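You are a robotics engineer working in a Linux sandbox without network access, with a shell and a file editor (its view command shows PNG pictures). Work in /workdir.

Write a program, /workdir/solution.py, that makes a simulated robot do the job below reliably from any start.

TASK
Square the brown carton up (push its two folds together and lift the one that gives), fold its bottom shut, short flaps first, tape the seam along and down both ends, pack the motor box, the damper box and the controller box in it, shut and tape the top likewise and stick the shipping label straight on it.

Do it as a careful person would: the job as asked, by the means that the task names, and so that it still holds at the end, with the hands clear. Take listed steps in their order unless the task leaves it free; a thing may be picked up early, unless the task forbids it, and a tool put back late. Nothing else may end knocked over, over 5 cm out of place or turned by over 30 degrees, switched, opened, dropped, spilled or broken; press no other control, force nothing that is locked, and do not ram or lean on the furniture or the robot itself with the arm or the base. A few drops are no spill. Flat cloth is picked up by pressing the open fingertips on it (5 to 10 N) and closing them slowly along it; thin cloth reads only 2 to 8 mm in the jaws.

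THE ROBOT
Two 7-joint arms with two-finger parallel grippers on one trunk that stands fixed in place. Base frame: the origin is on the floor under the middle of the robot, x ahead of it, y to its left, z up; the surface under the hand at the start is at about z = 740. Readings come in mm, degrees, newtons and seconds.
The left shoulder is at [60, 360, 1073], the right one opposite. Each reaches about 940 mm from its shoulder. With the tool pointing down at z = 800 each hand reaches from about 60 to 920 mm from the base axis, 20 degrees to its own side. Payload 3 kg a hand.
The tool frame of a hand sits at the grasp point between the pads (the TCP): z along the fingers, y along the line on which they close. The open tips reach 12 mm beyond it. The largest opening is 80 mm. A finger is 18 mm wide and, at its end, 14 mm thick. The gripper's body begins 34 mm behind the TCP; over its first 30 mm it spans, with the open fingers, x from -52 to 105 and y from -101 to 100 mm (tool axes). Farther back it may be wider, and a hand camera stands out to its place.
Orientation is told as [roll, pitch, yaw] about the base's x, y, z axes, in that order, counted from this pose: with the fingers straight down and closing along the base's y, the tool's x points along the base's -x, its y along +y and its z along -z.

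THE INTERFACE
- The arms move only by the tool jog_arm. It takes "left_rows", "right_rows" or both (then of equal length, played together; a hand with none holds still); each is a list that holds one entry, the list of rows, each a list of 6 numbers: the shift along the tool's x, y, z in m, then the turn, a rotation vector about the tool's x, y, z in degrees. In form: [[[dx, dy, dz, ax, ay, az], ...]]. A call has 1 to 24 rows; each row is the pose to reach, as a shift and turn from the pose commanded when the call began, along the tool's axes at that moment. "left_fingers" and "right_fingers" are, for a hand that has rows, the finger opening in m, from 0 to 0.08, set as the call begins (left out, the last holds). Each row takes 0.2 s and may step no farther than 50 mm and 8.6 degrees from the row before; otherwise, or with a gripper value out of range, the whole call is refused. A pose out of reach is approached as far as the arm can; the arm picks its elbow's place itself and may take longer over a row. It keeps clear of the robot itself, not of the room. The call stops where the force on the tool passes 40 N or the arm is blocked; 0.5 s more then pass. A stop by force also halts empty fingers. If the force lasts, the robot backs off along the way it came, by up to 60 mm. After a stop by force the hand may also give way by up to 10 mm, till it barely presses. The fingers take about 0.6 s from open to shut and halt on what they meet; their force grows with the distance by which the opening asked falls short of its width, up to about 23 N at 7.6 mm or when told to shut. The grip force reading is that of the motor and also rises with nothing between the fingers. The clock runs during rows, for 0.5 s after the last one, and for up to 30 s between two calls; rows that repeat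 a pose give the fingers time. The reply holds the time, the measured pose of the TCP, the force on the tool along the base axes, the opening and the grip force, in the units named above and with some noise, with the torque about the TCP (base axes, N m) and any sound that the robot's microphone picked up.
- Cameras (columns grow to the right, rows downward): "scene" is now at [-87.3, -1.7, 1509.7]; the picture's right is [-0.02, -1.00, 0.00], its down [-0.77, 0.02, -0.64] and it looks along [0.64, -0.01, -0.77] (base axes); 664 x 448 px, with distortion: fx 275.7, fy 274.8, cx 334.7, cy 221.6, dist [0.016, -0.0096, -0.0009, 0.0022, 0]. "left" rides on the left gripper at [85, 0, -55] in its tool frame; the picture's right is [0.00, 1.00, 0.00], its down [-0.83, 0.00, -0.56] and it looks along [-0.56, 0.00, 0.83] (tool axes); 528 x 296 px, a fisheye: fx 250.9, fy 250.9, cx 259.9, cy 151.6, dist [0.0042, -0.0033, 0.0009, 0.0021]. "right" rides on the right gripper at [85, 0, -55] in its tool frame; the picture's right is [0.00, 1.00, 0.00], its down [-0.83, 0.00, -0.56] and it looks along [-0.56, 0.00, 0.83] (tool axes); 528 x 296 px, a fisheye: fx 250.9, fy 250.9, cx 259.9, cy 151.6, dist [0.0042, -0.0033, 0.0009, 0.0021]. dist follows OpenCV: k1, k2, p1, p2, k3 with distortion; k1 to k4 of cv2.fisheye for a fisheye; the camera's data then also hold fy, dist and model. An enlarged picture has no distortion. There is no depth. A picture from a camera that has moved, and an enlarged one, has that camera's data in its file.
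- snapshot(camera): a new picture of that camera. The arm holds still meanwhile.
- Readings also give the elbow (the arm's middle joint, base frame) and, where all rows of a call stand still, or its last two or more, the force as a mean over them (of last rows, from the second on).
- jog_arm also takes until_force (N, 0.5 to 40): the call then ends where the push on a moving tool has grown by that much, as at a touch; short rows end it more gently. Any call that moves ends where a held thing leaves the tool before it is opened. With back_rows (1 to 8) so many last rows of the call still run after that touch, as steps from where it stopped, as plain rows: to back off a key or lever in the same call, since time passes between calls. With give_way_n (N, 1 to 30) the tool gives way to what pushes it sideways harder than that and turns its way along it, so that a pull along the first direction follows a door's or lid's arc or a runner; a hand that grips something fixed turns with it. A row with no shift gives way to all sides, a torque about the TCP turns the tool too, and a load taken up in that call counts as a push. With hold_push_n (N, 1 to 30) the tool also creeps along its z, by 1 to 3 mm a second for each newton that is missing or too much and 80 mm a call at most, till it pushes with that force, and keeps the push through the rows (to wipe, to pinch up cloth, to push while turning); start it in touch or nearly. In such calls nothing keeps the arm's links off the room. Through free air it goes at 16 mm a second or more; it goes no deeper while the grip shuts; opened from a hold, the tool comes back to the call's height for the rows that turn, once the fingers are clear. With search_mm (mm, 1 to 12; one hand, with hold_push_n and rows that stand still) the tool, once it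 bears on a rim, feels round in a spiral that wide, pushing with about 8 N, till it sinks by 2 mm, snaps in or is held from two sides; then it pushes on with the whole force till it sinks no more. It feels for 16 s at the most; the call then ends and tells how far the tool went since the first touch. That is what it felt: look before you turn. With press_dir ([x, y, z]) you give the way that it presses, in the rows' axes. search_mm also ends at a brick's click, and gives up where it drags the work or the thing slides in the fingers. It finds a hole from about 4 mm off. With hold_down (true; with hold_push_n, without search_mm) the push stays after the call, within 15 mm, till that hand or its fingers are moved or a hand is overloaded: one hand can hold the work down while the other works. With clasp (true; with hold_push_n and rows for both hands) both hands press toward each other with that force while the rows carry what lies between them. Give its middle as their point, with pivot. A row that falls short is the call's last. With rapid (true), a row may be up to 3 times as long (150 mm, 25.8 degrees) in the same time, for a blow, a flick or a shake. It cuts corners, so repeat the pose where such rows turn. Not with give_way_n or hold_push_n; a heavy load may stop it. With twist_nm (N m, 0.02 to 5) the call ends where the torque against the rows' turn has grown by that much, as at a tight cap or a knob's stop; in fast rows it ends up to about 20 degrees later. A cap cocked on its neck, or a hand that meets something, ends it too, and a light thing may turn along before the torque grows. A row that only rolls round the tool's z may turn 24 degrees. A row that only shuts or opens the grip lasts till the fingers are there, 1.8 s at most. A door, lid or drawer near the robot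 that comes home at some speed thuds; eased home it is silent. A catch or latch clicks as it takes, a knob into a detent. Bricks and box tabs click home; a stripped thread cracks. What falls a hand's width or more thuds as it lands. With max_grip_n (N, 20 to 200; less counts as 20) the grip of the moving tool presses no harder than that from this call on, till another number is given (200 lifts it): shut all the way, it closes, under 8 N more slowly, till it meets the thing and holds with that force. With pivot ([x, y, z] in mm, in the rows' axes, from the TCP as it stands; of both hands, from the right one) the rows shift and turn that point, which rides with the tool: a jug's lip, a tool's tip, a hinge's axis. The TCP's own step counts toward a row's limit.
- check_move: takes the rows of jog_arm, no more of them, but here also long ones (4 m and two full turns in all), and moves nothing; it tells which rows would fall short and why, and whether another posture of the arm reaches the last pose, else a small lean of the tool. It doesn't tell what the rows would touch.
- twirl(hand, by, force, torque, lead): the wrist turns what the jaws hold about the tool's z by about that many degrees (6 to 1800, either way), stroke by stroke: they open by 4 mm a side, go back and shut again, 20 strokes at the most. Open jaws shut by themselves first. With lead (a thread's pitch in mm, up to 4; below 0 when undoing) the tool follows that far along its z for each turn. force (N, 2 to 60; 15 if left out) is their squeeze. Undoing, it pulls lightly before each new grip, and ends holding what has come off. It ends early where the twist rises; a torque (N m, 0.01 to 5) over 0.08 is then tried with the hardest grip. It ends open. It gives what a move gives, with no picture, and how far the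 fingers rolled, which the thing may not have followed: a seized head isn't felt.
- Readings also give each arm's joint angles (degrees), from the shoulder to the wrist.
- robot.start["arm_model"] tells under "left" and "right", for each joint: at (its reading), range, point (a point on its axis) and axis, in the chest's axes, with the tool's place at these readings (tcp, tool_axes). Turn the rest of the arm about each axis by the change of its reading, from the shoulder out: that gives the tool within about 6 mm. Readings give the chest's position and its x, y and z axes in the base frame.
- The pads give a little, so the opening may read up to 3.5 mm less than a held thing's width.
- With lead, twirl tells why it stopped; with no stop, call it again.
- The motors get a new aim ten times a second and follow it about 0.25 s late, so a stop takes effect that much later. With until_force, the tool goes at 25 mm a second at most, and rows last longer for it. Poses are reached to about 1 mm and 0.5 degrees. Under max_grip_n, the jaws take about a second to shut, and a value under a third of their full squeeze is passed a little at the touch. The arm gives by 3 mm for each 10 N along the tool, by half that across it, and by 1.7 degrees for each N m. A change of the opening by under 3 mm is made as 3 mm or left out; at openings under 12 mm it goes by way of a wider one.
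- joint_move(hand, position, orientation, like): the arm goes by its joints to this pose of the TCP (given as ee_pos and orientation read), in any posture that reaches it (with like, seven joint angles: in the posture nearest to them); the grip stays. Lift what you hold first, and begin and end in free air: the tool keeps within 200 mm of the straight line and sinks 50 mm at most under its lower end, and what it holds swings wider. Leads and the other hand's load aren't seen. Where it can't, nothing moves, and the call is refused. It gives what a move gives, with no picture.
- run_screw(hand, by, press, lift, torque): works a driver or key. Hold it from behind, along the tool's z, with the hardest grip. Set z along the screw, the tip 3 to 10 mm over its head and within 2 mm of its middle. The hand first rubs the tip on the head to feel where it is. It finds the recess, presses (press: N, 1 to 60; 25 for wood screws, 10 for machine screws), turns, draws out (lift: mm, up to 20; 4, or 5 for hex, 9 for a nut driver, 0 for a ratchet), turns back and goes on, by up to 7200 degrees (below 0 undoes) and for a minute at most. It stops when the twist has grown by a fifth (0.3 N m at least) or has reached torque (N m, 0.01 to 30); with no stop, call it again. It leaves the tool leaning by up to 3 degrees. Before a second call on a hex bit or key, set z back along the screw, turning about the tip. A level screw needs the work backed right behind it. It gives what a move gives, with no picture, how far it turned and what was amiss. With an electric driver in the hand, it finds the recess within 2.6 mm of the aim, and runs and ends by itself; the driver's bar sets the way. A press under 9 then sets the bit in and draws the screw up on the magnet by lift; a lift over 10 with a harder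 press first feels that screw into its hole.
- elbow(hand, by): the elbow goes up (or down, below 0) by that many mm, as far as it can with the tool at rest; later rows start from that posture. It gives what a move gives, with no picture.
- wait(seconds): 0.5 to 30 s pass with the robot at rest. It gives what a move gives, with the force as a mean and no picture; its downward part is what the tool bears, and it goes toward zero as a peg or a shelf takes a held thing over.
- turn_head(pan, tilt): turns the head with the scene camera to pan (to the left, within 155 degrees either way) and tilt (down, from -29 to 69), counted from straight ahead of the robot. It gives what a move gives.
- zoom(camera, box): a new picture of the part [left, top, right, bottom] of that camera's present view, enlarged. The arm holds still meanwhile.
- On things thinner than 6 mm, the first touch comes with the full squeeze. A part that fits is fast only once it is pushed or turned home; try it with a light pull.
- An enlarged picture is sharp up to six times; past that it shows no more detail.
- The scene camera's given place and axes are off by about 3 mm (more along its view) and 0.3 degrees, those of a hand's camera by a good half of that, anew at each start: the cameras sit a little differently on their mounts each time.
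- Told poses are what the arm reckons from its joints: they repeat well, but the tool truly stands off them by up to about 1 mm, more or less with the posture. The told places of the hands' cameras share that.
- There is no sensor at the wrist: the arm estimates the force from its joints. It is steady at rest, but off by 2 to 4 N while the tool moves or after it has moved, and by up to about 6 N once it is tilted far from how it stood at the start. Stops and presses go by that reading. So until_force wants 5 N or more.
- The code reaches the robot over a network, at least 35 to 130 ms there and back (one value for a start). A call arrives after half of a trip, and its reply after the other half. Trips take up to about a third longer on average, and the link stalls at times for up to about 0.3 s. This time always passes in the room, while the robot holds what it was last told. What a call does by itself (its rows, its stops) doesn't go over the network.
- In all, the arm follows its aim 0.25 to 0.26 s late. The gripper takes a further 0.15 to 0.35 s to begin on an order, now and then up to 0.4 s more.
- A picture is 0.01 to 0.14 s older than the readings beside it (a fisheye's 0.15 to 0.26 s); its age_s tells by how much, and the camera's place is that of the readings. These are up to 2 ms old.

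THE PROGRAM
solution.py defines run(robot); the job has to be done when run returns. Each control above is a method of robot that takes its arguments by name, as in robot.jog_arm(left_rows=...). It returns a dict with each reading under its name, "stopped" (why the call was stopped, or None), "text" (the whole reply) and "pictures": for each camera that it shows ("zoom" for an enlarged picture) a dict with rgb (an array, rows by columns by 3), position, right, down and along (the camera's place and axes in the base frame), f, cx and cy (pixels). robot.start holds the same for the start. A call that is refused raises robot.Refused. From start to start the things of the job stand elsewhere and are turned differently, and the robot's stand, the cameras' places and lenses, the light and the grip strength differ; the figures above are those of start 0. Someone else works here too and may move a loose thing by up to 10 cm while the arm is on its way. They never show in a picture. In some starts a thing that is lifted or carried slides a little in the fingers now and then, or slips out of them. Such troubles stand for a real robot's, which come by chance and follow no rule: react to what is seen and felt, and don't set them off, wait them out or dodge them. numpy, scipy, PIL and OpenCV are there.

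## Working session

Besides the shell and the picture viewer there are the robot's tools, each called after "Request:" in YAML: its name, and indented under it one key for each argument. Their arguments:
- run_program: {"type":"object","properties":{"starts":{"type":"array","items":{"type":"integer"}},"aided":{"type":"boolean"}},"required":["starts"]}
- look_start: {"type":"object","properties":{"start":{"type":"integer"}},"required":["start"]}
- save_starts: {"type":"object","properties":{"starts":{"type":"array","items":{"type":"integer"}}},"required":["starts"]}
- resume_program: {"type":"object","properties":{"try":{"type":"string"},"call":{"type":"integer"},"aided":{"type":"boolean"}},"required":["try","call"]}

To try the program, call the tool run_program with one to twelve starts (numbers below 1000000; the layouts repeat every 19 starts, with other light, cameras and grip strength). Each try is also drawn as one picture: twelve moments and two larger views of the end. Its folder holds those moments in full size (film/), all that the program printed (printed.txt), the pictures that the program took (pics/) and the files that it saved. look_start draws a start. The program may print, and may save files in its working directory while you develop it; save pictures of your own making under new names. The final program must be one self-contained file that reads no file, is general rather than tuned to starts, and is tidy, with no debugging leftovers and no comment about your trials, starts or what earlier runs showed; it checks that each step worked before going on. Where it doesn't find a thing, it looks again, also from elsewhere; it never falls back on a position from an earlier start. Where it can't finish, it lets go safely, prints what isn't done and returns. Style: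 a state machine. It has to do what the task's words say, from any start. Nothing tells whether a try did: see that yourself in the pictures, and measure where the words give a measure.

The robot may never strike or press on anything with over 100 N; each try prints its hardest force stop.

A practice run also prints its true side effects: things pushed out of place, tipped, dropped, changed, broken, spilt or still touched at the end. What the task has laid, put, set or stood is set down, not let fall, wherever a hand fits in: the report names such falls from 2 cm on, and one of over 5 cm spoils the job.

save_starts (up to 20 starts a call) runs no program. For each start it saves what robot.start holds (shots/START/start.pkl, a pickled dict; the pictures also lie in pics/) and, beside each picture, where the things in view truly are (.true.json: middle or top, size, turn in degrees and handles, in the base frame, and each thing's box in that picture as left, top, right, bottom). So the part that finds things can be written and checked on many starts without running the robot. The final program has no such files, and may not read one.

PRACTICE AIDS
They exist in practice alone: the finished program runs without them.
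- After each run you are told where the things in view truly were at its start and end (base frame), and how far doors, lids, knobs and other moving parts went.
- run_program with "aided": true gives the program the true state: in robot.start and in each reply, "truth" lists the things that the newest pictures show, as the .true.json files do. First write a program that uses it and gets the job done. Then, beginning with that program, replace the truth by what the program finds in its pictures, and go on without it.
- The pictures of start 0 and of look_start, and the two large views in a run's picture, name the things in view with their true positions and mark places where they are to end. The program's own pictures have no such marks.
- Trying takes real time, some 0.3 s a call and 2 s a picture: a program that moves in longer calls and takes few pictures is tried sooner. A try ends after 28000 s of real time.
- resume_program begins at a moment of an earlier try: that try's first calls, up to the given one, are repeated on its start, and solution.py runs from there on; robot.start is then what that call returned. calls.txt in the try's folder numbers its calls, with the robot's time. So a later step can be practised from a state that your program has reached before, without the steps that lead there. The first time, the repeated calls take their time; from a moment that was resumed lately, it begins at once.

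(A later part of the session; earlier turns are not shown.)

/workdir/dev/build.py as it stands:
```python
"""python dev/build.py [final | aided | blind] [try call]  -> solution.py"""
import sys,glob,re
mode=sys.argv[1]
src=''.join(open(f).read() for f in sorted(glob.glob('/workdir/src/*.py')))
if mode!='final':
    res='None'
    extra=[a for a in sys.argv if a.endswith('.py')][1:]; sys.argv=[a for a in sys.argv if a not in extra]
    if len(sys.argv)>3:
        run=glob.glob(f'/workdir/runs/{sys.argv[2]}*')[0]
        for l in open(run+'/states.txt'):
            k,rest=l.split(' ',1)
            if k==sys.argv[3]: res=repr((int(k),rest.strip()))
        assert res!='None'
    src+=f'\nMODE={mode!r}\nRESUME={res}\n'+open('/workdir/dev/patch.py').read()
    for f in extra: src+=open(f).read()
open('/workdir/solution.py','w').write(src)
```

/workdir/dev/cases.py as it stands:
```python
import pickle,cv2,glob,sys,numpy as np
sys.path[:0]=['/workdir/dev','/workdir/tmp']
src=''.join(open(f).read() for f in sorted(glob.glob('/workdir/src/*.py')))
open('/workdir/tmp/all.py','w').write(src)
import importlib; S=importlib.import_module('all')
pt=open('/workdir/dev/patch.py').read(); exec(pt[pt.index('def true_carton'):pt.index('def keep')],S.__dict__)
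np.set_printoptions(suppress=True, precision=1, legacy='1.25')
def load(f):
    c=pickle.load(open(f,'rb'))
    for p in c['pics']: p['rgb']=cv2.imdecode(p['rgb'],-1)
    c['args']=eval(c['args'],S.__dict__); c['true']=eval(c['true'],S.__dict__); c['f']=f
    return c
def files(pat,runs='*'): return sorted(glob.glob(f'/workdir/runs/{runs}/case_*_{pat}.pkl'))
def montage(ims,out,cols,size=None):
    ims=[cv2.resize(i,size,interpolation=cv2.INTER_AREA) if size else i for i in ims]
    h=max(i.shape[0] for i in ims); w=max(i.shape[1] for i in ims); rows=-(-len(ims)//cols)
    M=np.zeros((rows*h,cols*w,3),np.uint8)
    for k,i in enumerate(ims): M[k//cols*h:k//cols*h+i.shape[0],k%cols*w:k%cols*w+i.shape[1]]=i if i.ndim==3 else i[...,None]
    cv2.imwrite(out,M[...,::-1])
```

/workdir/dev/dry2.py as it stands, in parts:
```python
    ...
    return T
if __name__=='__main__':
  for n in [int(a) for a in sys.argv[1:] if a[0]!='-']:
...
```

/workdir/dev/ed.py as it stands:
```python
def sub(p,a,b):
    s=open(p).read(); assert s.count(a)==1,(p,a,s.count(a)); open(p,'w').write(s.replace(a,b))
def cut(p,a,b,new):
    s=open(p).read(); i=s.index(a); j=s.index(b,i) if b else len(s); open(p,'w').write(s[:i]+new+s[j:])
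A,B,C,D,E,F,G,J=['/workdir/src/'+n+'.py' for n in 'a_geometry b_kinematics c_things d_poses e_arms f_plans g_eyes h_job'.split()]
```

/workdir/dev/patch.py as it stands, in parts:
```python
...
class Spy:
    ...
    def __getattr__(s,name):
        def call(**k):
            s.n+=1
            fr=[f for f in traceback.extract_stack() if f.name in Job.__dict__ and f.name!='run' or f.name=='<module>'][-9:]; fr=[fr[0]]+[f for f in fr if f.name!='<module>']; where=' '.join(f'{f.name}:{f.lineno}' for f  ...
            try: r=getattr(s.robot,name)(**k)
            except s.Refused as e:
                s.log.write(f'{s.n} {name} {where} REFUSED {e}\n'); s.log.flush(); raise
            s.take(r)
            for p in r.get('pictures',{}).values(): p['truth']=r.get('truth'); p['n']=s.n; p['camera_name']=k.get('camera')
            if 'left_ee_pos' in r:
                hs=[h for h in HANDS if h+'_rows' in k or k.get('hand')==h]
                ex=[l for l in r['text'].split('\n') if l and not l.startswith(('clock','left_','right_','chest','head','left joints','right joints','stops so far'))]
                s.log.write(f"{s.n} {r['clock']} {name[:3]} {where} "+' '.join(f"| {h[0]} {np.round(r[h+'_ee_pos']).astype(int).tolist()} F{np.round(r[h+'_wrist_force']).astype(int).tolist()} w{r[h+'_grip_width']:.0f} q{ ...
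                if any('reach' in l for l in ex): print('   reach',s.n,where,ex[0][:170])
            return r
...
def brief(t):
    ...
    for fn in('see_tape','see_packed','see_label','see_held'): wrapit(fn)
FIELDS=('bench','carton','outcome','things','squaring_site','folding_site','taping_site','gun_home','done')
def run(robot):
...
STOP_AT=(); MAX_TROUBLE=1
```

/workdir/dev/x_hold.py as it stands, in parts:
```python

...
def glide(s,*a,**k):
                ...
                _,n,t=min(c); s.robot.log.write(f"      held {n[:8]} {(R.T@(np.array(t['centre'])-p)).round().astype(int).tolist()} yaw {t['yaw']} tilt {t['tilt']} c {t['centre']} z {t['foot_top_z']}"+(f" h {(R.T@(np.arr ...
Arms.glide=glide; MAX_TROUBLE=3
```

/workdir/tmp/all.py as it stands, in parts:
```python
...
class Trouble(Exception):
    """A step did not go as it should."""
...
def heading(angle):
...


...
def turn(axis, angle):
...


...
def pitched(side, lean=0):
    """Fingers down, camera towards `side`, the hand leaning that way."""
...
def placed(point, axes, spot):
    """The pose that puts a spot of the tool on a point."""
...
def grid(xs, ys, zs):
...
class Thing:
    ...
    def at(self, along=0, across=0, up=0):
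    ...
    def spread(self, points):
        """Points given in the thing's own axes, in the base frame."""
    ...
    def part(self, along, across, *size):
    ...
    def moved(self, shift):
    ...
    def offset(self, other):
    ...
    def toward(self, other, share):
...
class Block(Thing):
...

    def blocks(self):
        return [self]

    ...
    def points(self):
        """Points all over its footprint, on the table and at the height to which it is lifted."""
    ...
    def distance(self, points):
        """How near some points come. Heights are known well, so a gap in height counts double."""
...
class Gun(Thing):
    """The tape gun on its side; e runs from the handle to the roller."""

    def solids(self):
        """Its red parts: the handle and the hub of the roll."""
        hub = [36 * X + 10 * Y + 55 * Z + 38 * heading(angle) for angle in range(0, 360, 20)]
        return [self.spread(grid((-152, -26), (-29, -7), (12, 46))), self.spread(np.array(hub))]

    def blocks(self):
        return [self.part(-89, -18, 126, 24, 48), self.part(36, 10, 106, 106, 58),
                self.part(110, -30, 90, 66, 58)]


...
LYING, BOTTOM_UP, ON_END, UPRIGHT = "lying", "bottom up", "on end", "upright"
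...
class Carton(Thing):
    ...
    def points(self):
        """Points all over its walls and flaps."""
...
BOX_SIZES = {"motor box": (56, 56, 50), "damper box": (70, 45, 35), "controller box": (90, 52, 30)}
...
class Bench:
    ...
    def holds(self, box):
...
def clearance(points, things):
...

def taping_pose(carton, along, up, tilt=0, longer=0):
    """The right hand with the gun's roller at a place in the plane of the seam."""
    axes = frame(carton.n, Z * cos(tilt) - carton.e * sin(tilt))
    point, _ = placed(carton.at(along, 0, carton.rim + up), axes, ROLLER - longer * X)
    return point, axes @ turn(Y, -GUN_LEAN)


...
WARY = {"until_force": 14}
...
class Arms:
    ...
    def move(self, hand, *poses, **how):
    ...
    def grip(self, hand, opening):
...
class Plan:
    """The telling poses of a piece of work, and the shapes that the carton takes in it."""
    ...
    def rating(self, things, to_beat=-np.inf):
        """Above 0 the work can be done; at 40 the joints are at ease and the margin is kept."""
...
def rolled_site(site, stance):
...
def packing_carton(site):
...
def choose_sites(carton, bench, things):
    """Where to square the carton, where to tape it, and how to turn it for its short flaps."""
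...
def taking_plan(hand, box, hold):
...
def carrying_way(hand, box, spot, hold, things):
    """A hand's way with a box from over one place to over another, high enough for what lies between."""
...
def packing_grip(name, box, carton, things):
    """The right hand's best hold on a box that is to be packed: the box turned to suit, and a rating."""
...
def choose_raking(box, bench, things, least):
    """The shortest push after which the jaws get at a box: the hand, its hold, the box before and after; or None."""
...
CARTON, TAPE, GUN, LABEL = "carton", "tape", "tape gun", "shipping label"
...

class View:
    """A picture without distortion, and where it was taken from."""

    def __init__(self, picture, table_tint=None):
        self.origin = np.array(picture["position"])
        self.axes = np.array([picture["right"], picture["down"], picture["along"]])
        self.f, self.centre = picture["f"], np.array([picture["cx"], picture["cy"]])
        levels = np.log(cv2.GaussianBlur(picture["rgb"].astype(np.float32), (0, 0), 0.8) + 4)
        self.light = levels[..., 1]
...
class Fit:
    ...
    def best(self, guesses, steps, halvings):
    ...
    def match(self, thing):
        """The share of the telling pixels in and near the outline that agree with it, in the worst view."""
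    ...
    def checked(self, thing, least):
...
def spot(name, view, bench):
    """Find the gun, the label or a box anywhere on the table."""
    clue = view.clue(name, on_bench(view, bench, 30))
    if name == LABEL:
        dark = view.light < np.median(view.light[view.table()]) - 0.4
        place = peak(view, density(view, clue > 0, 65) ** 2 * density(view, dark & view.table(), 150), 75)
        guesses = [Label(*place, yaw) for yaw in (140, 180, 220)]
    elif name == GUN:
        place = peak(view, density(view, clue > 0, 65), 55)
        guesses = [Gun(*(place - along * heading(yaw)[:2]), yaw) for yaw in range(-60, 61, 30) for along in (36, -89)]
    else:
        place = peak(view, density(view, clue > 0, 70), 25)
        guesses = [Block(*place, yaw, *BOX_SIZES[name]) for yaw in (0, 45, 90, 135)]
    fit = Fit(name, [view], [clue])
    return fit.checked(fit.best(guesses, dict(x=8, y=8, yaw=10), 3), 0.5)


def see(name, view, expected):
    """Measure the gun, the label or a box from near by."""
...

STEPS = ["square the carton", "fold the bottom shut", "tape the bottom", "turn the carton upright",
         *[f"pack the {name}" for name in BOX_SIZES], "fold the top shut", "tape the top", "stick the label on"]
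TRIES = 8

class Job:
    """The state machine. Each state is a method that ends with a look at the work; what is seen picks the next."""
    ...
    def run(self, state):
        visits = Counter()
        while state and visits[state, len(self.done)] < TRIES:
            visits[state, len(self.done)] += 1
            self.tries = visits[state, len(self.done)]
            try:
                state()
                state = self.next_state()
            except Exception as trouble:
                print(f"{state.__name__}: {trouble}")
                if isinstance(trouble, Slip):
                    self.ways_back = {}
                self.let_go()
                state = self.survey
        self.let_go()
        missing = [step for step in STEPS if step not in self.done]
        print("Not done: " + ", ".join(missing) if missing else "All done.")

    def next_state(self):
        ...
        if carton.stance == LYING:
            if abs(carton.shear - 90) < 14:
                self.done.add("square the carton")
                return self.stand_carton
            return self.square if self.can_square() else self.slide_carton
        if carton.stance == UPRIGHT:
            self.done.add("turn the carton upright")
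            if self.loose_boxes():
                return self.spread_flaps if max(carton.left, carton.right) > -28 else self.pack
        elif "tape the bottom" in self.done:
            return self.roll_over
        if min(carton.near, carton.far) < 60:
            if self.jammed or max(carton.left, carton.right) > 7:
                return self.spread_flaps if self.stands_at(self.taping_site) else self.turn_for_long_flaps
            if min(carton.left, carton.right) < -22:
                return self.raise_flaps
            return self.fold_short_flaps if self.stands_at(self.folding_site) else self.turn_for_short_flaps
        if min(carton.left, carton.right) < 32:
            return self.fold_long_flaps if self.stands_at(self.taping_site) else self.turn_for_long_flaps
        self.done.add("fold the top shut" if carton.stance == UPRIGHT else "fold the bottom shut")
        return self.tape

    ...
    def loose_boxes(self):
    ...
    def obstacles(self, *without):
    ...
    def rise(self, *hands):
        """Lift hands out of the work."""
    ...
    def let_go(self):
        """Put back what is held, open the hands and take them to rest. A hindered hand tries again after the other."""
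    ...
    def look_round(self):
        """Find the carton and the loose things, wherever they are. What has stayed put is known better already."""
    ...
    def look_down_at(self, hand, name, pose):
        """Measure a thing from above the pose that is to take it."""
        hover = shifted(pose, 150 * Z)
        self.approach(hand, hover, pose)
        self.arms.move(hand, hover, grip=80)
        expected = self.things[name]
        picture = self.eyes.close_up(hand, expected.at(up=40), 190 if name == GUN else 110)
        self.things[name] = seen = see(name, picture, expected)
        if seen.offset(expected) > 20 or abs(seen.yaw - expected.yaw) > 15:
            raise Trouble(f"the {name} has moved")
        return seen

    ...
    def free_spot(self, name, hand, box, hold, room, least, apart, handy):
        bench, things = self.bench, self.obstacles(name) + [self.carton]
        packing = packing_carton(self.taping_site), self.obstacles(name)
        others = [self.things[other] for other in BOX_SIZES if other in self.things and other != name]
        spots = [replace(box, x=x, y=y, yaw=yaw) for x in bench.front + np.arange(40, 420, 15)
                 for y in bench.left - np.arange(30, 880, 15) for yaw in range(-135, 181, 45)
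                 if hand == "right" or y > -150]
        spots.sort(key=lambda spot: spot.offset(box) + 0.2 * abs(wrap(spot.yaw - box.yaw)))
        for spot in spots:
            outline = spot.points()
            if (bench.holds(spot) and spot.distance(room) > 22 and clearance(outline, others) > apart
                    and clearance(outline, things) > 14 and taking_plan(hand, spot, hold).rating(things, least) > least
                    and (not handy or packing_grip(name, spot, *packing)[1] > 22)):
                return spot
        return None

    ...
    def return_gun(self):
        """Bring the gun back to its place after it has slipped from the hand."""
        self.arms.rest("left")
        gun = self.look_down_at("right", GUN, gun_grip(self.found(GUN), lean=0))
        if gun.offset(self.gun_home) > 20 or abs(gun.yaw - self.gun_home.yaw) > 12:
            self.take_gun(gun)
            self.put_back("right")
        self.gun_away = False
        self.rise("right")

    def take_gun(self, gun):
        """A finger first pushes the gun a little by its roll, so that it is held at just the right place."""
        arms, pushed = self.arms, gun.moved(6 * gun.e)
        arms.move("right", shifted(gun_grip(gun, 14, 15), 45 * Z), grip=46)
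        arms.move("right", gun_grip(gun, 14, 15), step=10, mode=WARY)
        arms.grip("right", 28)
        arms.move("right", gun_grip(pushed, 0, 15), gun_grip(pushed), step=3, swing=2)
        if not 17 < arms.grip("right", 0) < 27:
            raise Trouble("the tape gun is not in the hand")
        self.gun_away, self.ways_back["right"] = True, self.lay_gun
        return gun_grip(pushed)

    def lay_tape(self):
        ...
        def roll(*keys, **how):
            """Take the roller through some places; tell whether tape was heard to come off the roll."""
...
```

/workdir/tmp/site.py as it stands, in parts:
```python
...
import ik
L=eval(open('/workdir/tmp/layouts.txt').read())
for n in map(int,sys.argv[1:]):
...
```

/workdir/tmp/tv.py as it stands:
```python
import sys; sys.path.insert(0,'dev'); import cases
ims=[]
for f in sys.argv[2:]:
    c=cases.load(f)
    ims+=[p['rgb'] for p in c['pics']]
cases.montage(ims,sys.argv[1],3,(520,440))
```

```bash
cd /workdir && grep "^==\|see .* box\|spot .* box" runs/095_start94/moves.txt | sed 's/ 70 45 35 0.*//; s/ 90 52 30 0.*//; s/ 56 56 50 0.*//; s/ 52 90 30 0.*//; s/ 45 70 35 0.*//; s/ box B//; s/^ *//; s/\.[0-9]//g' | head -34 | tr '\n' ';'; echo; grep "carry:154[0-9] \|carry:155[0-9] " runs/095_start94/moves.txt | awk '{print $1,$7,$8}' | tr '\n' ';'; cp runs/095_start94/film/11*.png tmp/m.png
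```

```text
== survey 0;spot motor(328 92 47;spot damper(357 197 53;spot controller(473 130 45;spot motor(334 94 -40;spot damper(363 198 53;spot controller(479 131 45;== clear_table 10;see motor(332 96 -40;== clear_table 24;see damper(361 198 55;== clear_table 40;see controller(475 135 50;see controller(453 156 49;== clear_table 51;see controller(453 156 49;see controller(430 176 49;== clear_table 62;see controller(430 178 49;see controller(405 198 50;== slide_carton 77;== clear_table 98;see controller(405 197 50;== square 118;== stand_carton 138;== clear_table 156;== survey 158;spot motor(459 255 37;spot damper(565 -544 92;spot controller(602 -312 45;== clear_table 163;== survey 165;spot motor(463 257 42;spot damper(565 -545 90;
18 r [463,261,800];20 r [463,261,780];32 r [452,-128,835];33 r [556,-502,835];34 r [567,-549,785];36 r [567,-549,766];107 r [573,-246,830];108 r [598,-309,781];110 r [597,-309,760];
```

View /workdir/tmp/m.png

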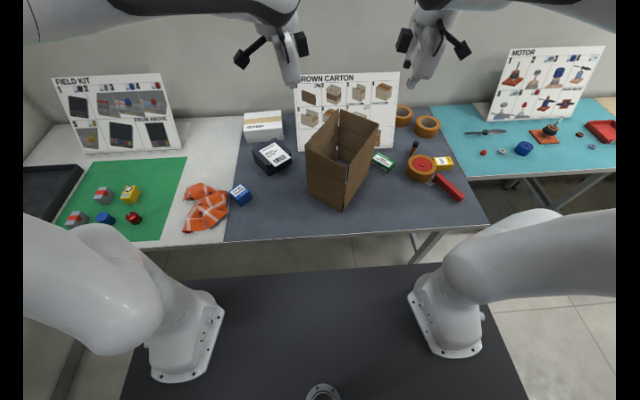

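```bash
cd /workdir && ls -t tmp/*.py dev/*.py | head -30 | tr '\n' ' '; grep -l "hemmed\|displac\|random" tmp/*.py dev/*.py
```

```text
tmp/all.py tmp/e2.py tmp/q4.py dev/patch.py tmp/e1.py tmp/q3.py tmp/q2.py tmp/q1.py tmp/far.py tmp/tilt.py tmp/sites.py tmp/last.py dev/x_tape5.py dev/x_tape4.py dev/x_tape3.py dev/x_tape2.py dev/x_tape.py tmp/tv.py tmp/dab.py tmp/site.py dev/dry2.py tmp/hem.py dev/x_drag.py dev/x_gun.py dev/tp.py tmp/e3.py tmp/v4.py tmp/v3.py tmp/v2.py tmp/v1.py tmp/all.py
tmp/col.py
tmp/hem.py
```

```bash
cd /workdir && cat tmp/hem.py | cut -c1-260
```

```text
import sys,glob,time,pickle; sys.path.insert(0,'dev')
import cases; from all import *
rng=np.random.default_rng(int(sys.argv[1])); seen={}
for f in sorted(glob.glob('runs/08[0-3]*/states.txt')):
    n=int(f.split('start')[1].split('/')[0])%19
    for l in open(f):
        for st in('pack','clear_table'):
            if f"'state': '{st}'" in l and (n,st) not in seen:
                try: seen[n,st]=eval(l.split(' ',1)[1])
                except Exception as e: pass
print(len(seen)); C=Counter(); bad=[]
for rep in range(int(sys.argv[2])):
  for (n,st),d in seen.items():
    names=[k for k in BOX_SIZES if k in d['things']]; name=names[rng.integers(len(names))]
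    things=[d['bench'],d['carton']]+[t for k,t in d['things'].items() if k!=name]
    for _ in range(50):
        b=d['things'][name].moved(heading(rng.uniform(0,360))*rng.uniform(40,100)); b=replace(b,yaw=b.yaw+rng.uniform(-25,25))
        if d['bench'].holds(b) and clearance(b.points(),things)>4: break
    else: continue
    t0=time.time()
    R=[choose_taking(h,b,things) for h in HANDS]; t,hold,r=max(R,key=lambda x:x[2])
    plain=max(taking_plan(h,t_,()).rating(things) for h in HANDS for t_ in b.lengthwise())
    if plain>=16: k='plain'
    elif r>=16: k='ext'+str(hold[0])+('L' if t.width>b.width else '')
    else:
        rk=choose_raking(b,d['bench'],things,16)
        k='rake'+('T' if rk[1][2] else '') if rk else 'none'
        if not rk:
            th2=[d['bench'],d['carton']]+[t for k,t in d['things'].items() if k not in BOX_SIZES]
            k+=' boxes' if max(choose_taking(h,b,th2)[2] for h in HANDS)>=16 or choose_raking(b,d['bench'],th2,16) else ''
            k+=' low' if r>4 or choose_raking(b,d['bench'],things,4) else ''
            bad.append((n,st,name,b,things)); print(k,n,st,name,cases.S.brief(b),round(r),[round(clearance(b.points(),[x])) for x in things],round(time.time()-t0))
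    C[st,k]+=1
print(sorted(C.items())); pickle.dump(bad,open(f'tmp/bad{sys.argv[1]}.pkl','wb'))
```

```bash
cd /workdir && cat > tmp/e1.py <<'E'
import sys; sys.path.insert(0,'dev')
from ed import *
cut(C,'''    """The tape gun on its side;''','''    def blocks(self):
        return [self.part(-89''','''    """The tape gun; e runs from the handle to the roller. It lies on its plate, unless its hub is to one side."""
    hub_side: int = 0

    def guises(self):
        return [replace(self, hub_side=side) for side in (0, 1, -1) if side * self.hub_side >= 0]

    def solids(self):
        """Its red parts: the handle and, unless that is turned away from the robot, the hub of the roll."""
        parts = [grid((-152, -26), (-29, -7), (12, 46))]
        if self.hub_side >= 0:
            parts.append(np.array([36 * X + 10 * Y + 55 * Z + 38 * heading(angle) for angle in range(0, 360, 20)]))
        if self.hub_side:
            axes = turn(Y, -21 if self.hub_side > 0 else -6) @ turn(X, -90 * self.hub_side)
            parts = [(part - 29 * Z) @ axes.T + 47 * Z for part in parts]
        return [self.spread(part) for part in parts]

''')
sub(D,'''def taping_pose(''','''def toppling_pose(gun, out, up=0):
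    """Shut fingertips beside the roll of the standing gun, on the side of its hub."""
    return placed(gun.at(36, gun.hub_side * out, 88 + up), pitched(-gun.e), (0, 0, 12))


def taping_pose(''')
sub(G,'''    return fit.checked(fit.best(guesses, dict(x=8, y=8, yaw=10), 3), 0.5)
''','''    steps = dict(x=8, y=8, yaw=10)
    thing = fit.best(guesses, steps, 3)
    if fit.match(thing) < 0.75:
        thing = fit.best(thing.guises(), steps, 3)
    return fit.checked(thing, 0.5)
''')
sub(G,'''class View:''','''class Moved(Trouble):
    """A thing was found elsewhere than the plan had it."""


class View:''')
sub(J,'raise Trouble(f"the {name} has moved")','raise Moved(f"the {name} has moved")')
sub(J,'''                self.let_go()
                state = self.survey
''','''                self.let_go()
                state = self.next_state() if isinstance(trouble, Moved) else self.survey
''')
sub(J,'TRIES = 8','TRIES = 12')
sub(J,'''        if gun.offset(self.gun_home) > 20''','''        if gun.hub_side:
            return self.topple_gun(gun)
        if gun.offset(self.gun_home) > 20''')
sub(J,'''    def take_gun(self, gun):''','''    def topple_gun(self, gun):
        """Push the standing gun over onto its plate."""
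        self.arms.move("right", toppling_pose(gun, 60, 80), grip=0)
        self.arms.move("right", toppling_pose(gun, 60), toppling_pose(gun, -20), step=6, mode=WARY)
        self.rise("right")
        self.look_round()

    def take_gun(self, gun):''')
sub(J,'''        self.gun_away, self.ways_back["right"] = True, self.lay_gun
''','''        self.gun_away, self.ways_back["right"] = True, self.lay_gun
        del self.things[GUN]
''')
sub(J,'''        packing = packing_carton(self.taping_site), self.obstacles(name)
''','''        packing = packing_carton(self.taping_site), self.obstacles(name)
        working_room = self.working_room()
''')
sub(J,'''            if (bench.holds(spot) and spot.distance(room) > 22 and clearance(outline, others) > apart
                    and clearance(outline, things) > 14 and taking_plan(hand, spot, hold).rating(things, least) > least
                    and (not handy or packing_grip(name, spot, *packing)[1] > 22)):
                return spot
''','''            if not (bench.holds(spot) and spot.distance(room) > 22 and clearance(outline, others) > apart
                    and clearance(outline, things) > 14):
                continue
            then_standing = [self.folding_site] * (spot.distance(working_room) < 12)
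            if (taking_plan(hand, spot, hold).rating(things + then_standing, least) > least
                    and (not handy or packing_grip(name, spot, *packing)[1] > 22)
                    and Plan([(hand, pose) for pose in carrying_way(hand, box, spot, hold, things)]).rating([], 0) > 0):
                return spot
''')
E
python tmp/e1.py; cat > dev/mc.py <<'E'
"""Monte Carlo of the box logistics:  python dev/mc.py seed reps [layouts]"""
import warnings; warnings.simplefilter('ignore')
import sys,time,pickle,os; sys.path.insert(0,'/workdir/dev')
import cases; S=cases.S; from all import *
seed,reps=int(sys.argv[1]),int(sys.argv[2]); LAY=eval(open('/workdir/tmp/layouts.txt').read(),S.__dict__)
class Nop:
    def __getattr__(s,n): return lambda *a,**k:None
def sim(n,seed):
    rng=np.random.default_rng([n,seed]); D=LAY[n]; log=[]
    jit=lambda t:replace(t.moved(rng.normal(0,2.5,2)),yaw=t.yaw+rng.normal(0,1.5))
    job=Job.__new__(Job); b=D['bench']
    job.__dict__.update(arms=Nop(),bench=replace(b,front=b.front+rng.normal(0,2),left=b.left+rng.normal(0,3)),carton=jit(D['carton']),outcome=None,things={k:jit(t) for k,t in D['things'].items()},bumps=[],views=[],tries=0,jammed=False,gun_away=False,done=set())
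    job.gun_home=job.things[GUN]; job.squaring_site,job.folding_site,job.taping_site=choose_sites(job.carton,job.bench,job.obstacles(*BOX_SIZES))
    hit=[rng.integers(0,6) if seed%4 else -1]
    def disturb(name):
        hit[0]-=1
        if hit[0]!=-1: return
        for _ in range(50):
            t=job.things[name].moved(heading(rng.uniform(0,360))*rng.uniform(50,100)); t=replace(t,yaw=t.yaw+rng.uniform(-25,25))
            if job.bench.holds(t) and clearance(t.points(),job.obstacles(name)+[job.carton])>8: job.things[name]=t; log.append('!'+name[0]); raise Moved('moved')
    def carry(name,hand,box,hold,spot): disturb(name); job.things[name]=jit(spot).toward(spot,.5); log.append('c'+name[0]+hand[0])
    def nudge(name,least):
        r=choose_raking(job.things[name],job.bench,job.obstacles(name)+[job.carton],least)
        if r: disturb(name); job.things[name]=jit(replace(job.things[name],x=r[3].x,y=r[3].y)); log.append('n'+name[0])
        return bool(r)
    packed=set()
    def put_in(name,box): disturb(name); packed.add(name); log.append('P'+name[0])
    job.carry,job.nudge,job.put_in,job.look_at_carton=carry,nudge,put_in,lambda:None
    S.see_packed=lambda nm,*a:nm in packed
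    visits=Counter()
    while job.loose_boxes():
        st=job.next_state().__name__; c=job.carton; visits[st,len(job.done)]+=1; job.tries=visits[st,len(job.done)]
        if job.tries>TRIES: log.append('FAIL '+st); pickle.dump({k:v for k,v in job.__dict__.items() if not callable(v) and k!='arms'},open(f'/workdir/tmp/mc_{n}_{seed}.pkl','wb')); break
        if st in('clear_table','pack'):
            try: getattr(job,st)()
            except Moved: pass
            except Trouble:
                log.append('HEM')
                if st=='clear_table' or job.tries>4: visits[st,len(job.done)]=99
            continue
        if st=='tape': job.done.add('tape the bottom')
        job.carton={'slide_carton':lambda:job.squaring_site,'square':lambda:replace(c,shear=87),'stand_carton':lambda:job.folding_site,'fold_short_flaps':lambda:replace(c,near=86,far=86),
          'turn_for_long_flaps':lambda:c.toward(job.taping_site,1),'fold_long_flaps':lambda:replace(c,left=50,right=50),'tape':lambda:replace(c,left=90,right=90),'roll_over':lambda:rolled_site(job.taping_site,UPRIGHT),'spread_flaps':lambda:replace(c,left=-40,right=-40)}[st]()
        if st in('square','stand_carton','roll_over','slide_carton'): log.append(st[:2].upper())
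    return log
if __name__=='__main__':
  for r in range(reps):
    for n in [int(a) for a in sys.argv[3:]] or range(19):
        t=time.time(); L=sim(n,seed+r); print(n,seed+r,' '.join(L),f'{time.time()-t:.0f}s',flush=True)
E
python dev/build.py blind 095_start84 145 dev/x_hold.py; export OMP_NUM_THREADS=1; python -c "
import sys; sys.path.insert(0,'dev'); import cases; S=cases.S
f=cases.files('spot_tap','095_start84')[-1]; c=cases.load(f); p=c['pics'][0]; g=S.spot(S.GUN,S.View(p,p['table_tint']),c['args'][1]); print(S.brief(g))
f=cases.files('see_tap','095_start84')[-1]; c=cases.load(f); p=c['pics'][0]; print(S.brief(S.see(S.GUN,S.View(p,p['table_tint']),g)),S.brief(S.see(S.GUN,S.View(p,p['table_tint']),c['args'][1])))
for f in cases.files('see_tap','095_start[78][3-9]'):
    c=cases.load(f); p=c['pics'][0]; print(S.see(S.GUN,S.View(p,p['table_tint']),c['args'][1]).hub_side,end=' ')
"; (timeout 3000 python dev/mc.py 0 8 > tmp/mc0.txt 2>&1 &)
```

```text
G(702.7 -700.1 -6.2 -1)
G(701.7 -688.3 0.8 -1) G(701.5 -693.9 -2.5 -1)
0 0 0 0 0 0 0 -1 -1 -1 0 0 0 0 0 0 0 0 
```

```bash
cd /workdir && sed -i "s/'gun_home','done')/'gun_home','gun_away','done')/; s/if any('reach' in l for l in ex): print/if name!='elbow' and any('reach' in l for l in ex): print/" dev/patch.py && cat > tmp/x1.py <<'E'

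_i=Job.__init__
def _init(s,r): _i(s,r); s.gun_away=True
Job.__init__=_init; STOP_AT=('tape',)
E
sed -i 's/MAX_TROUBLE=3/MAX_TROUBLE=6/' dev/x_hold.py; python dev/build.py blind 095_start84 145 dev/x_hold.py tmp/x1.py
```

```text
(no output)
```

Request:
resume_program:
  try: "095_start84"
  call: 145
  aided: true

```text
start 84: the program ran to its end; ended at 483 s after 108 calls; force stops 0; side effects: none; picture: runs/096_start84/film.png
truly, at the start (base frame, mm): brown carton middle [710.0, -211.0, 742.0], turned -106.0 degrees; motor box middle [546.0, -1.0, 765.0], turned 170.0 degrees; brown carton inside top [667.0, -199.0, 818.0], turned -106.0 degrees; damper box middle [595.0, 153.0, 757.0], turned 38.0 degrees; controller box middle [706.0, 139.0, 755.0], turned -164.0 degrees; shipping label middle [835.0, 80.0, 815.0], turned -121.0 degrees; landing cloth middle [645.0, 289.0, 760.0], its own corners [[671.0, 389.0, 741.0], [706.0, 310.0, 756.0], [676.0, 238.0, 782.0], [528.0, 326.0, 741.0]], 23% lying open; brown carton back bottom flap middle [584.0, -331.0, 751.0], turned to 0.0 degrees (shut 90.0, open 0.0); brown carton front bottom flap middle [625.0, -187.0, 742.0], turned to 0.0 degrees (shut 90.0, open 0.0); label feeder middle [857.0, 67.0, 777.0], turned -121.0 degrees; brown carton back wall middle [669.0, -355.0, 751.0], turned to 178.0 degrees (shut 90.0, open 0.0); brown carton left bottom flap middle [638.0, -154.0, 748.0], turned to 0.0 degrees (shut 90.0, open 0.0); brown carton left wall middle [720.0, -177.0, 748.0], turned to 2.0 degrees (shut 90.0, open 0.0); brown carton back top flap middle [755.0, -380.0, 751.0], turned to 0.0 degrees (shut 90.0, open 0.0)
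truly, at the end (base frame, mm): brown carton middle [637.0, -354.0, 866.0], turned 10.0 degrees; motor box middle [567.0, 46.0, 765.0], turned 135.0 degrees; damper box middle [595.0, 153.0, 757.0], turned 38.0 degrees; controller box middle [706.0, 139.0, 755.0], turned -164.0 degrees; shipping label middle [835.0, 80.0, 815.0], turned -121.0 degrees; red tape gun middle [582.0, -525.0, 786.0], turned 85.0 degrees; brown carton front bottom flap middle [632.0, -324.0, 940.0], turned to 52.8 degrees (shut 90.0, open 0.0); brown carton front top flap middle [637.0, -354.0, 778.0], turned to 0.6 degrees (shut 90.0, open 0.0); brown carton left bottom flap middle [555.0, -292.0, 911.0], turned to 93.7 degrees (shut 90.0, open 0.0); brown carton left wall middle [517.0, -297.0, 866.0], turned to 87.4 degrees (shut 90.0, open 0.0); brown carton right bottom flap middle [700.0, -264.0, 912.0], turned to 91.8 degrees (shut 90.0, open 0.0); brown carton left top flap middle [517.0, -297.0, 782.0], turned to 0.0 degrees (shut 90.0, open 0.0); brown carton back bottom flap middle [623.0, -232.0, 940.0], turned to 53.1 degrees (shut 90.0, open 0.0); brown carton right top flap middle [738.0, -260.0, 782.0], turned to -0.0 degrees (shut 90.0, open 0.0); brown carton back wall middle [618.0, -202.0, 866.0], turned to 92.6 degrees (shut 90.0, open 0.0); brown carton back top flap middle [618.0, -203.0, 778.0], turned to 1.5 degrees (shut 90.0, open 0.0)
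truly, parts that move: brown carton back bottom flap turns from 90 (shut) to 0 (open) degrees: 0 at the start, -2.1 to 90.3 on the way, 53.1 at the end; brown carton front bottom flap turns from 90 (shut) to 0 (open) degrees: 0 at the start, 0 to 89.7 on the way, 52.8 at the end; brown carton back wall turns from 90 (shut) to 0 (open) degrees: 178 at the start, 45 to 178 on the way, 92.6 at the end; brown carton left bottom flap turns from 90 (shut) to 0 (open) degrees: 0 at the start, 0 to 159.9 on the way, 93.7 at the end; brown carton left wall turns from 90 (shut) to 0 (open) degrees: 2 at the start, 2 to 135 on the way, 87.4 at the end; brown carton back top flap turns from 90 (shut) to 0 (open) degrees: 0 at the start, -0.2 to 4 on the way, 1.5 at the end; brown carton front top flap turns from 90 (shut) to 0 (open) degrees: 0 at the start, -2.5 to 2.7 on the way, 0.6 at the end; brown carton left top flap turns from 90 (shut) to 0 (open) degrees: 0 at the start, 0 to 0 on the way, 0 at the end
return_gun: the tape gun has moved
return_gun: the tape gun has moved
return_gun: the tape gun has moved
return_gun: the tape gun is not to be seen
return_gun: the tape gun has moved
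return_gun: the tape gun is not to be seen
return_gun: the tape gun has moved
too much trouble 253
calls 253 real 119
```

```bash
cd /workdir && grep "tape gun\|true G\|topple" runs/096_start84/moves.txt | sed 's/ q\[[^]]*\]//g; s/return_gun:[0-9]* //; s/^ *//' | cut -c1-90 | head -24; python tmp/tv.py tmp/m.png $(ls runs/096_start84/case_*spot_tap.pkl | sed -n '2,4p'); cat tmp/mc0.txt
```

```text
spot tape gun G(700.9 -702.4 -7.5 -1) 1.2s
see tape gun G(702.4 -692.7 -0.5 -1) 0.5s
true G(702.0 -695.0 -2.0 0)
158 315.7 jog topple_gun:1824 | r [738,-753,921] F[0,1,1] w0
160 321.8 jog topple_gun:1825 | r [738,-696,840] F[-1,0,1] w0
161 323.3 jog topple_gun:1825 | r [739,-674,840] F[-1,-1,2] w0
spot tape gun G(700.0 -648.0 11.2 -1) 1.0s
true G(700.0 -641.0 19.0 0)
see tape gun G(699.8 -635.5 21.2 -1) 0.6s
true G(700.0 -641.0 19.0 0)
170 336.8 jog topple_gun:1824 | r [755,-678,919] F[-1,0,1] w0
172 342.9 jog topple_gun:1825 | r [734,-625,840] F[0,-1,1] w0
173 344.4 jog topple_gun:1825 | r [726,-604,840] F[0,-1,0] w0
spot tape gun G(683.7 -605.9 10.0 0) 0.9s
true G(677.0 -588.0 41.0 0)
see tape gun G(680.5 -590.2 37.0 -1) 1.5s
true G(677.0 -588.0 41.0 0)
see tape gun G(672.5 -582.9 43.8 -1) 0.5s
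true G(677.0 -588.0 41.0 0)
188 366.8 jog topple_gun:1824 | r [740,-602,920] F[-2,2,2] w0
190 373.0 jog topple_gun:1825 | r [700,-560,841] F[1,-1,0] w0
191 374.4 jog topple_gun:1825 | r [685,-544,840] F[0,-1,1] w0
spot tape gun G(651.3 -555.7 31.2 0) 0.9s
true G(634.0 -547.0 63.0 0)
Traceback (most recent call last):
  File "/workdir/dev/mc.py", line 49, in <module>
    t=time.time(); L=sim(n,seed+r); print(n,seed+r,' '.join(L),f'{time.time()-t:.0f}s',flush=True)
                     ~~~^^^^^^^^^^
  File "/workdir/dev/mc.py", line 35, in sim
    try: getattr(job,st)()
         ~~~~~~~~~~~~~~~^^
  File "/workdir/tmp/all.py", line 1611, in clear_table
    self.park(self.boxes_in(room), room)
    ~~~~~~~~~^^^^^^^^^^^^^^^^^^^^^^^^^^^
  File "/workdir/tmp/all.py", line 1521, in park
    if (any(self.carry_off(name, kept_free, least) for name in boxes)
        ~~~^^^^^^^^^^^^^^^^^^^^^^^^^^^^^^^^^^^^^^^^^^^^^^^^^^^^^^^^^^
  File "/workdir/tmp/all.py", line 1521, in <genexpr>
    if (any(self.carry_off(name, kept_free, least) for name in boxes)
            ~~~~~~~~~~~~~~^^^^^^^^^^^^^^^^^^^^^^^^
  File "/workdir/tmp/all.py", line 1534, in carry_off
    spot = self.free_spot(name, hand, box, hold, *demand)
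  File "/workdir/tmp/all.py", line 1554, in free_spot
    then_standing = [self.folding_site] * (spot.distance(working_room) < 12)
                    ~~~~~~~~~~~~~~~~~~~~^~~~~~~~~~~~~~~~~~~~~~~~~~~~~~~~~~~~
TypeError: can't multiply sequence by non-int of type 'numpy.bool'
```

View /workdir/tmp/m.png

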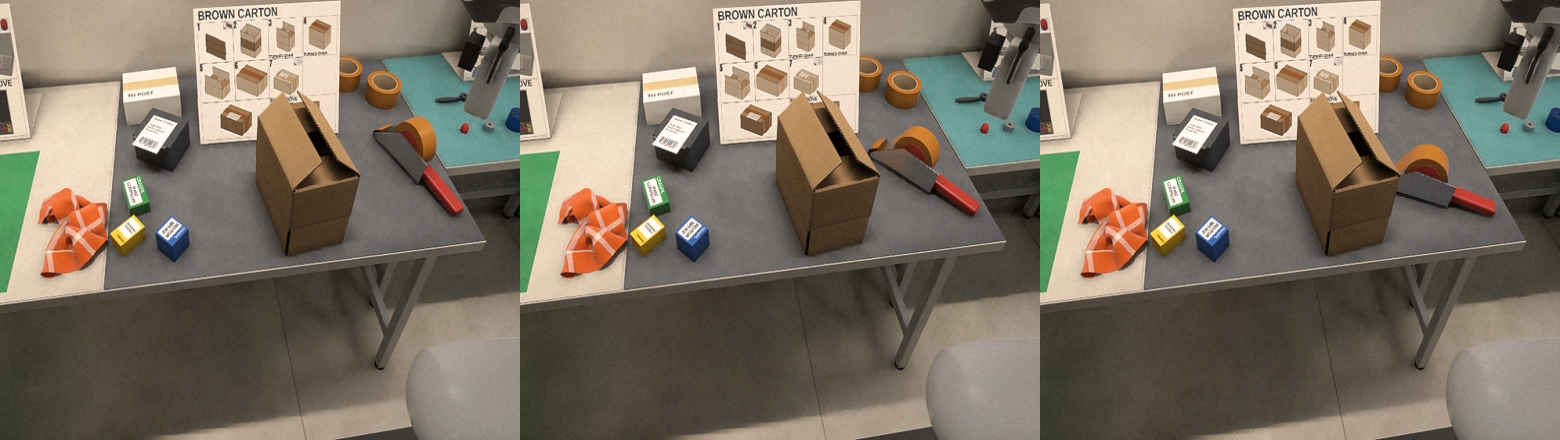

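```bash
cd /workdir && cat > tmp/e1.py <<'E'
import sys; sys.path.insert(0,'dev')
from ed import *
cut(D,'def toppling_pose(','def taping_pose(','''def toppling_pose(gun, tilt, back=0):
    """The jaws on top of the standing gun's roll, tilted about the edge of its plate."""
    tilting = turn(gun.e, gun.hub_side * tilt)
    point = gun.at(36, -29 * gun.hub_side) + tilting @ (29 * gun.hub_side * gun.n + 96 * Z)
    return placed(point, tilting @ pitched(-gun.e), (0, 0, back))


''')
cut(J,'''        """Push the standing gun over''','''        self.rise("right")
        self.look_round()''','''        """Tilt the standing gun past its balance, so that it comes to lie on its plate."""
        arms = self.arms
        arms.move("right", toppling_pose(gun, 0, 50))
        arms.move("right", toppling_pose(gun, 0), step=10, mode=WARY)
        arms.grip("right", 0)
        arms.move("right", *[toppling_pose(gun, tilt) for tilt in (15, 30, 45)], step=8)
        arms.grip("right", 80)
        arms.move("right", toppling_pose(gun, 45, 60), step=10)
        del self.things[GUN]
''')
sub(J,'then_standing = [self.folding_site] * (spot.distance(working_room) < 12)','then_standing = [self.folding_site] if spot.distance(working_room) < 12 else []')
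E
python tmp/e1.py; python dev/build.py blind 095_start84 145 dev/x_hold.py tmp/x1.py; export OMP_NUM_THREADS=1; (timeout 3000 python dev/mc.py 0 8 > tmp/mc0.txt 2>&1 &)
```

```text
(no output)
```

Request:
resume_program:
  try: "095_start84"
  call: 145
  aided: true

```text
start 84: the program ran to its end; ended at 362 s after 41 calls; force stops 0; side effects: none; picture: runs/097_start84/film.png
truly, at the start (base frame, mm): brown carton middle [710.0, -211.0, 742.0], turned -106.0 degrees; motor box middle [546.0, -1.0, 765.0], turned 170.0 degrees; brown carton inside top [667.0, -199.0, 818.0], turned -106.0 degrees; damper box middle [595.0, 153.0, 757.0], turned 38.0 degrees; controller box middle [706.0, 139.0, 755.0], turned -164.0 degrees; shipping label middle [835.0, 80.0, 815.0], turned -121.0 degrees; landing cloth middle [645.0, 289.0, 760.0], its own corners [[671.0, 389.0, 741.0], [706.0, 310.0, 756.0], [676.0, 238.0, 782.0], [528.0, 326.0, 741.0]], 23% lying open; brown carton back bottom flap middle [584.0, -331.0, 751.0], turned to 0.0 degrees (shut 90.0, open 0.0); brown carton front bottom flap middle [625.0, -187.0, 742.0], turned to 0.0 degrees (shut 90.0, open 0.0); label feeder middle [857.0, 67.0, 777.0], turned -121.0 degrees; brown carton back wall middle [669.0, -355.0, 751.0], turned to 178.0 degrees (shut 90.0, open 0.0); brown carton left bottom flap middle [638.0, -154.0, 748.0], turned to 0.0 degrees (shut 90.0, open 0.0); brown carton left wall middle [720.0, -177.0, 748.0], turned to 2.0 degrees (shut 90.0, open 0.0); brown carton back top flap middle [755.0, -380.0, 751.0], turned to 0.0 degrees (shut 90.0, open 0.0)
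truly, at the end (base frame, mm): brown carton middle [637.0, -354.0, 866.0], turned 10.0 degrees; motor box middle [567.0, 46.0, 765.0], turned 135.0 degrees; damper box middle [595.0, 153.0, 757.0], turned 38.0 degrees; controller box middle [706.0, 139.0, 755.0], turned -164.0 degrees; shipping label middle [835.0, 80.0, 815.0], turned -121.0 degrees; red tape gun middle [748.0, -613.0, 769.0], turned 5.0 degrees; brown carton front bottom flap middle [632.0, -324.0, 940.0], turned to 52.8 degrees (shut 90.0, open 0.0); spinner cap middle [825.0, -855.0, 751.0], turned -90.0 degrees; brown carton right bottom flap middle [700.0, -264.0, 912.0], turned to 91.8 degrees (shut 90.0, open 0.0); brown carton left bottom flap middle [555.0, -292.0, 911.0], turned to 93.7 degrees (shut 90.0, open 0.0); brown carton front top flap middle [637.0, -354.0, 778.0], turned to 0.6 degrees (shut 90.0, open 0.0); lens filter tin middle [595.0, 625.0, 761.0], turned -90.0 degrees; spare tape roll middle [995.0, -655.0, 764.0], turned -90.0 degrees; spare motor middle [595.0, 530.0, 763.0], turned -90.0 degrees; brown carton right wall middle [738.0, -259.0, 866.0], turned to 87.4 degrees (shut 90.0, open 0.0); spare battery middle [595.0, 720.0, 762.0], turned -90.0 degrees
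truly, parts that move: brown carton back bottom flap turns from 90 (shut) to 0 (open) degrees: 0 at the start, 0 to 53.1 on the way, 53.1 at the end; brown carton front bottom flap turns from 90 (shut) to 0 (open) degrees: 0 at the start, 0 to 52.8 on the way, 52.8 at the end; brown carton back wall turns from 90 (shut) to 0 (open) degrees: 178 at the start, 92.6 to 178 on the way, 92.6 at the end; brown carton left bottom flap turns from 90 (shut) to 0 (open) degrees: 0 at the start, 0 to 93.7 on the way, 93.7 at the end; brown carton left wall turns from 90 (shut) to 0 (open) degrees: 2 at the start, 2 to 87.4 on the way, 87.4 at the end; brown carton back top flap turns from 90 (shut) to 0 (open) degrees: 0 at the start, 0 to 1.5 on the way, 1.5 at the end; brown carton left top flap turns from 90 (shut) to 0 (open) degrees: 0 at the start, 0 to 0 on the way, 0 at the end; brown carton right bottom flap turns from 90 (shut) to 0 (open) degrees: 91.8 at the start, 91.8 to 91.8 on the way, 91.8 at the end
stopping at tape 186
calls 186 real 54
```

```bash
cd /workdir && export OMP_NUM_THREADS=1; (timeout 3000 python dev/mc.py 100 8 > tmp/mc1.txt 2>&1 &) ; sleep 570; wc -l tmp/mc0.txt tmp/mc1.txt; head -19 tmp/mc0.txt; cat tmp/mc0.txt tmp/mc1.txt | grep "FAIL\|Error"
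```

```text
  28 tmp/mc0.txt
  25 tmp/mc1.txt
  53 total
0 0 cmr cdr SL SQ ST RO Pm Pd Pc 30s
1 0 cmr cdr SL SQ ST RO Pm Pd Pc 36s
2 0 cmr cdr SQ ST RO Pm Pd Pc 27s
3 0 ccr SL SQ ST RO Pm Pd Pc 12s
4 0 cmr ccr SL SQ ST RO Pm Pd Pc 19s
5 0 cmr cdr SL SQ ST RO Pm Pd ccr Pc 25s
6 0 cmr SL SQ ST RO Pm Pd nc Pc 6s
7 0 cmr ccr SL SQ ST RO Pm cdr Pd Pc 25s
8 0 cmr SL SQ ST RO Pm Pd Pc 6s
9 0 cmr cdr nc nc nc ccr SL SQ ST RO Pm Pd Pc 39s
10 0 cmr cdr SL SQ ST RO Pm Pd Pc 31s
11 0 ccr SL SQ ST RO Pm cdr Pd Pc 11s
12 0 cmr ccr SL SQ ST RO Pm Pd Pc 25s
13 0 nc ccr SL SQ ST cmr RO Pm Pd Pc 15s
14 0 cmr cdr ccr SL SQ ST RO Pm Pd Pc 20s
15 0 cmr cdr nc ccr SL SQ ST RO Pm Pd Pc 15s
16 0 cmr ccr SL SQ ST RO Pm cdr Pd Pc 20s
17 0 cmr ccr SL SQ ST RO Pm Pd Pc 29s
18 0 cmr cdr ccr SL SQ ST RO Pm Pd nc ccl Pc 61s
```

View /workdir/runs/095_start89/film.png

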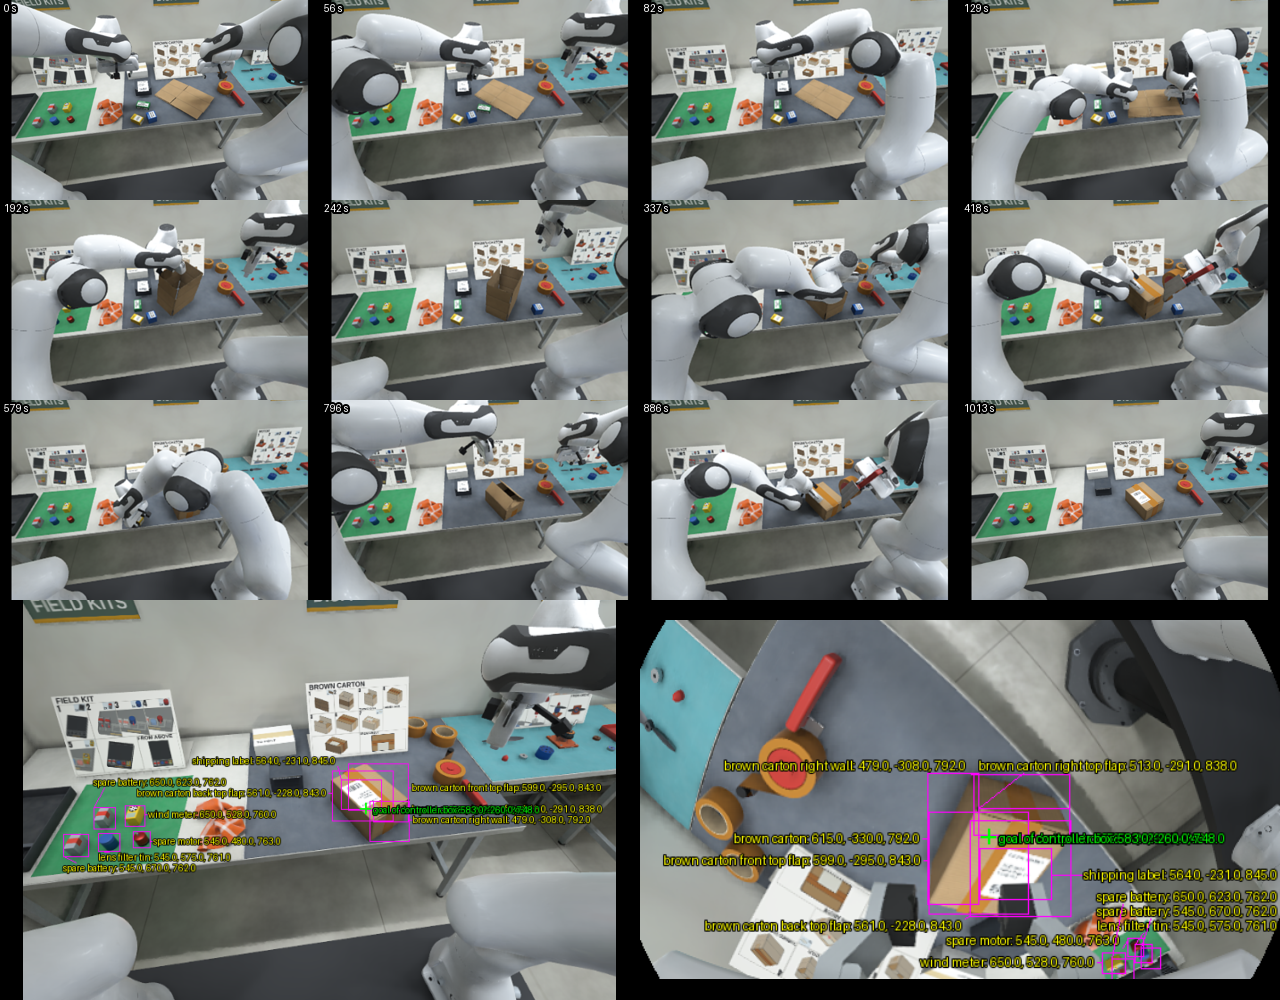

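```bash
cd /workdir && python - <<'E'
import sys; sys.path.insert(0,'dev'); import cases,glob
ims=[]
for r in (77,79,83,86,88,90):
    fs=sorted(glob.glob(f'runs/095_start{r}/case_*_see_tape.pkl'))
    for f in (fs[0],fs[-1]):
        c=cases.load(f); ims+=[c['pics'][0]['rgb'],c['pics'][-1]['rgb']]
cases.montage(ims,'tmp/m.png',8,(200,200))
E
```

```text
(no output)
```

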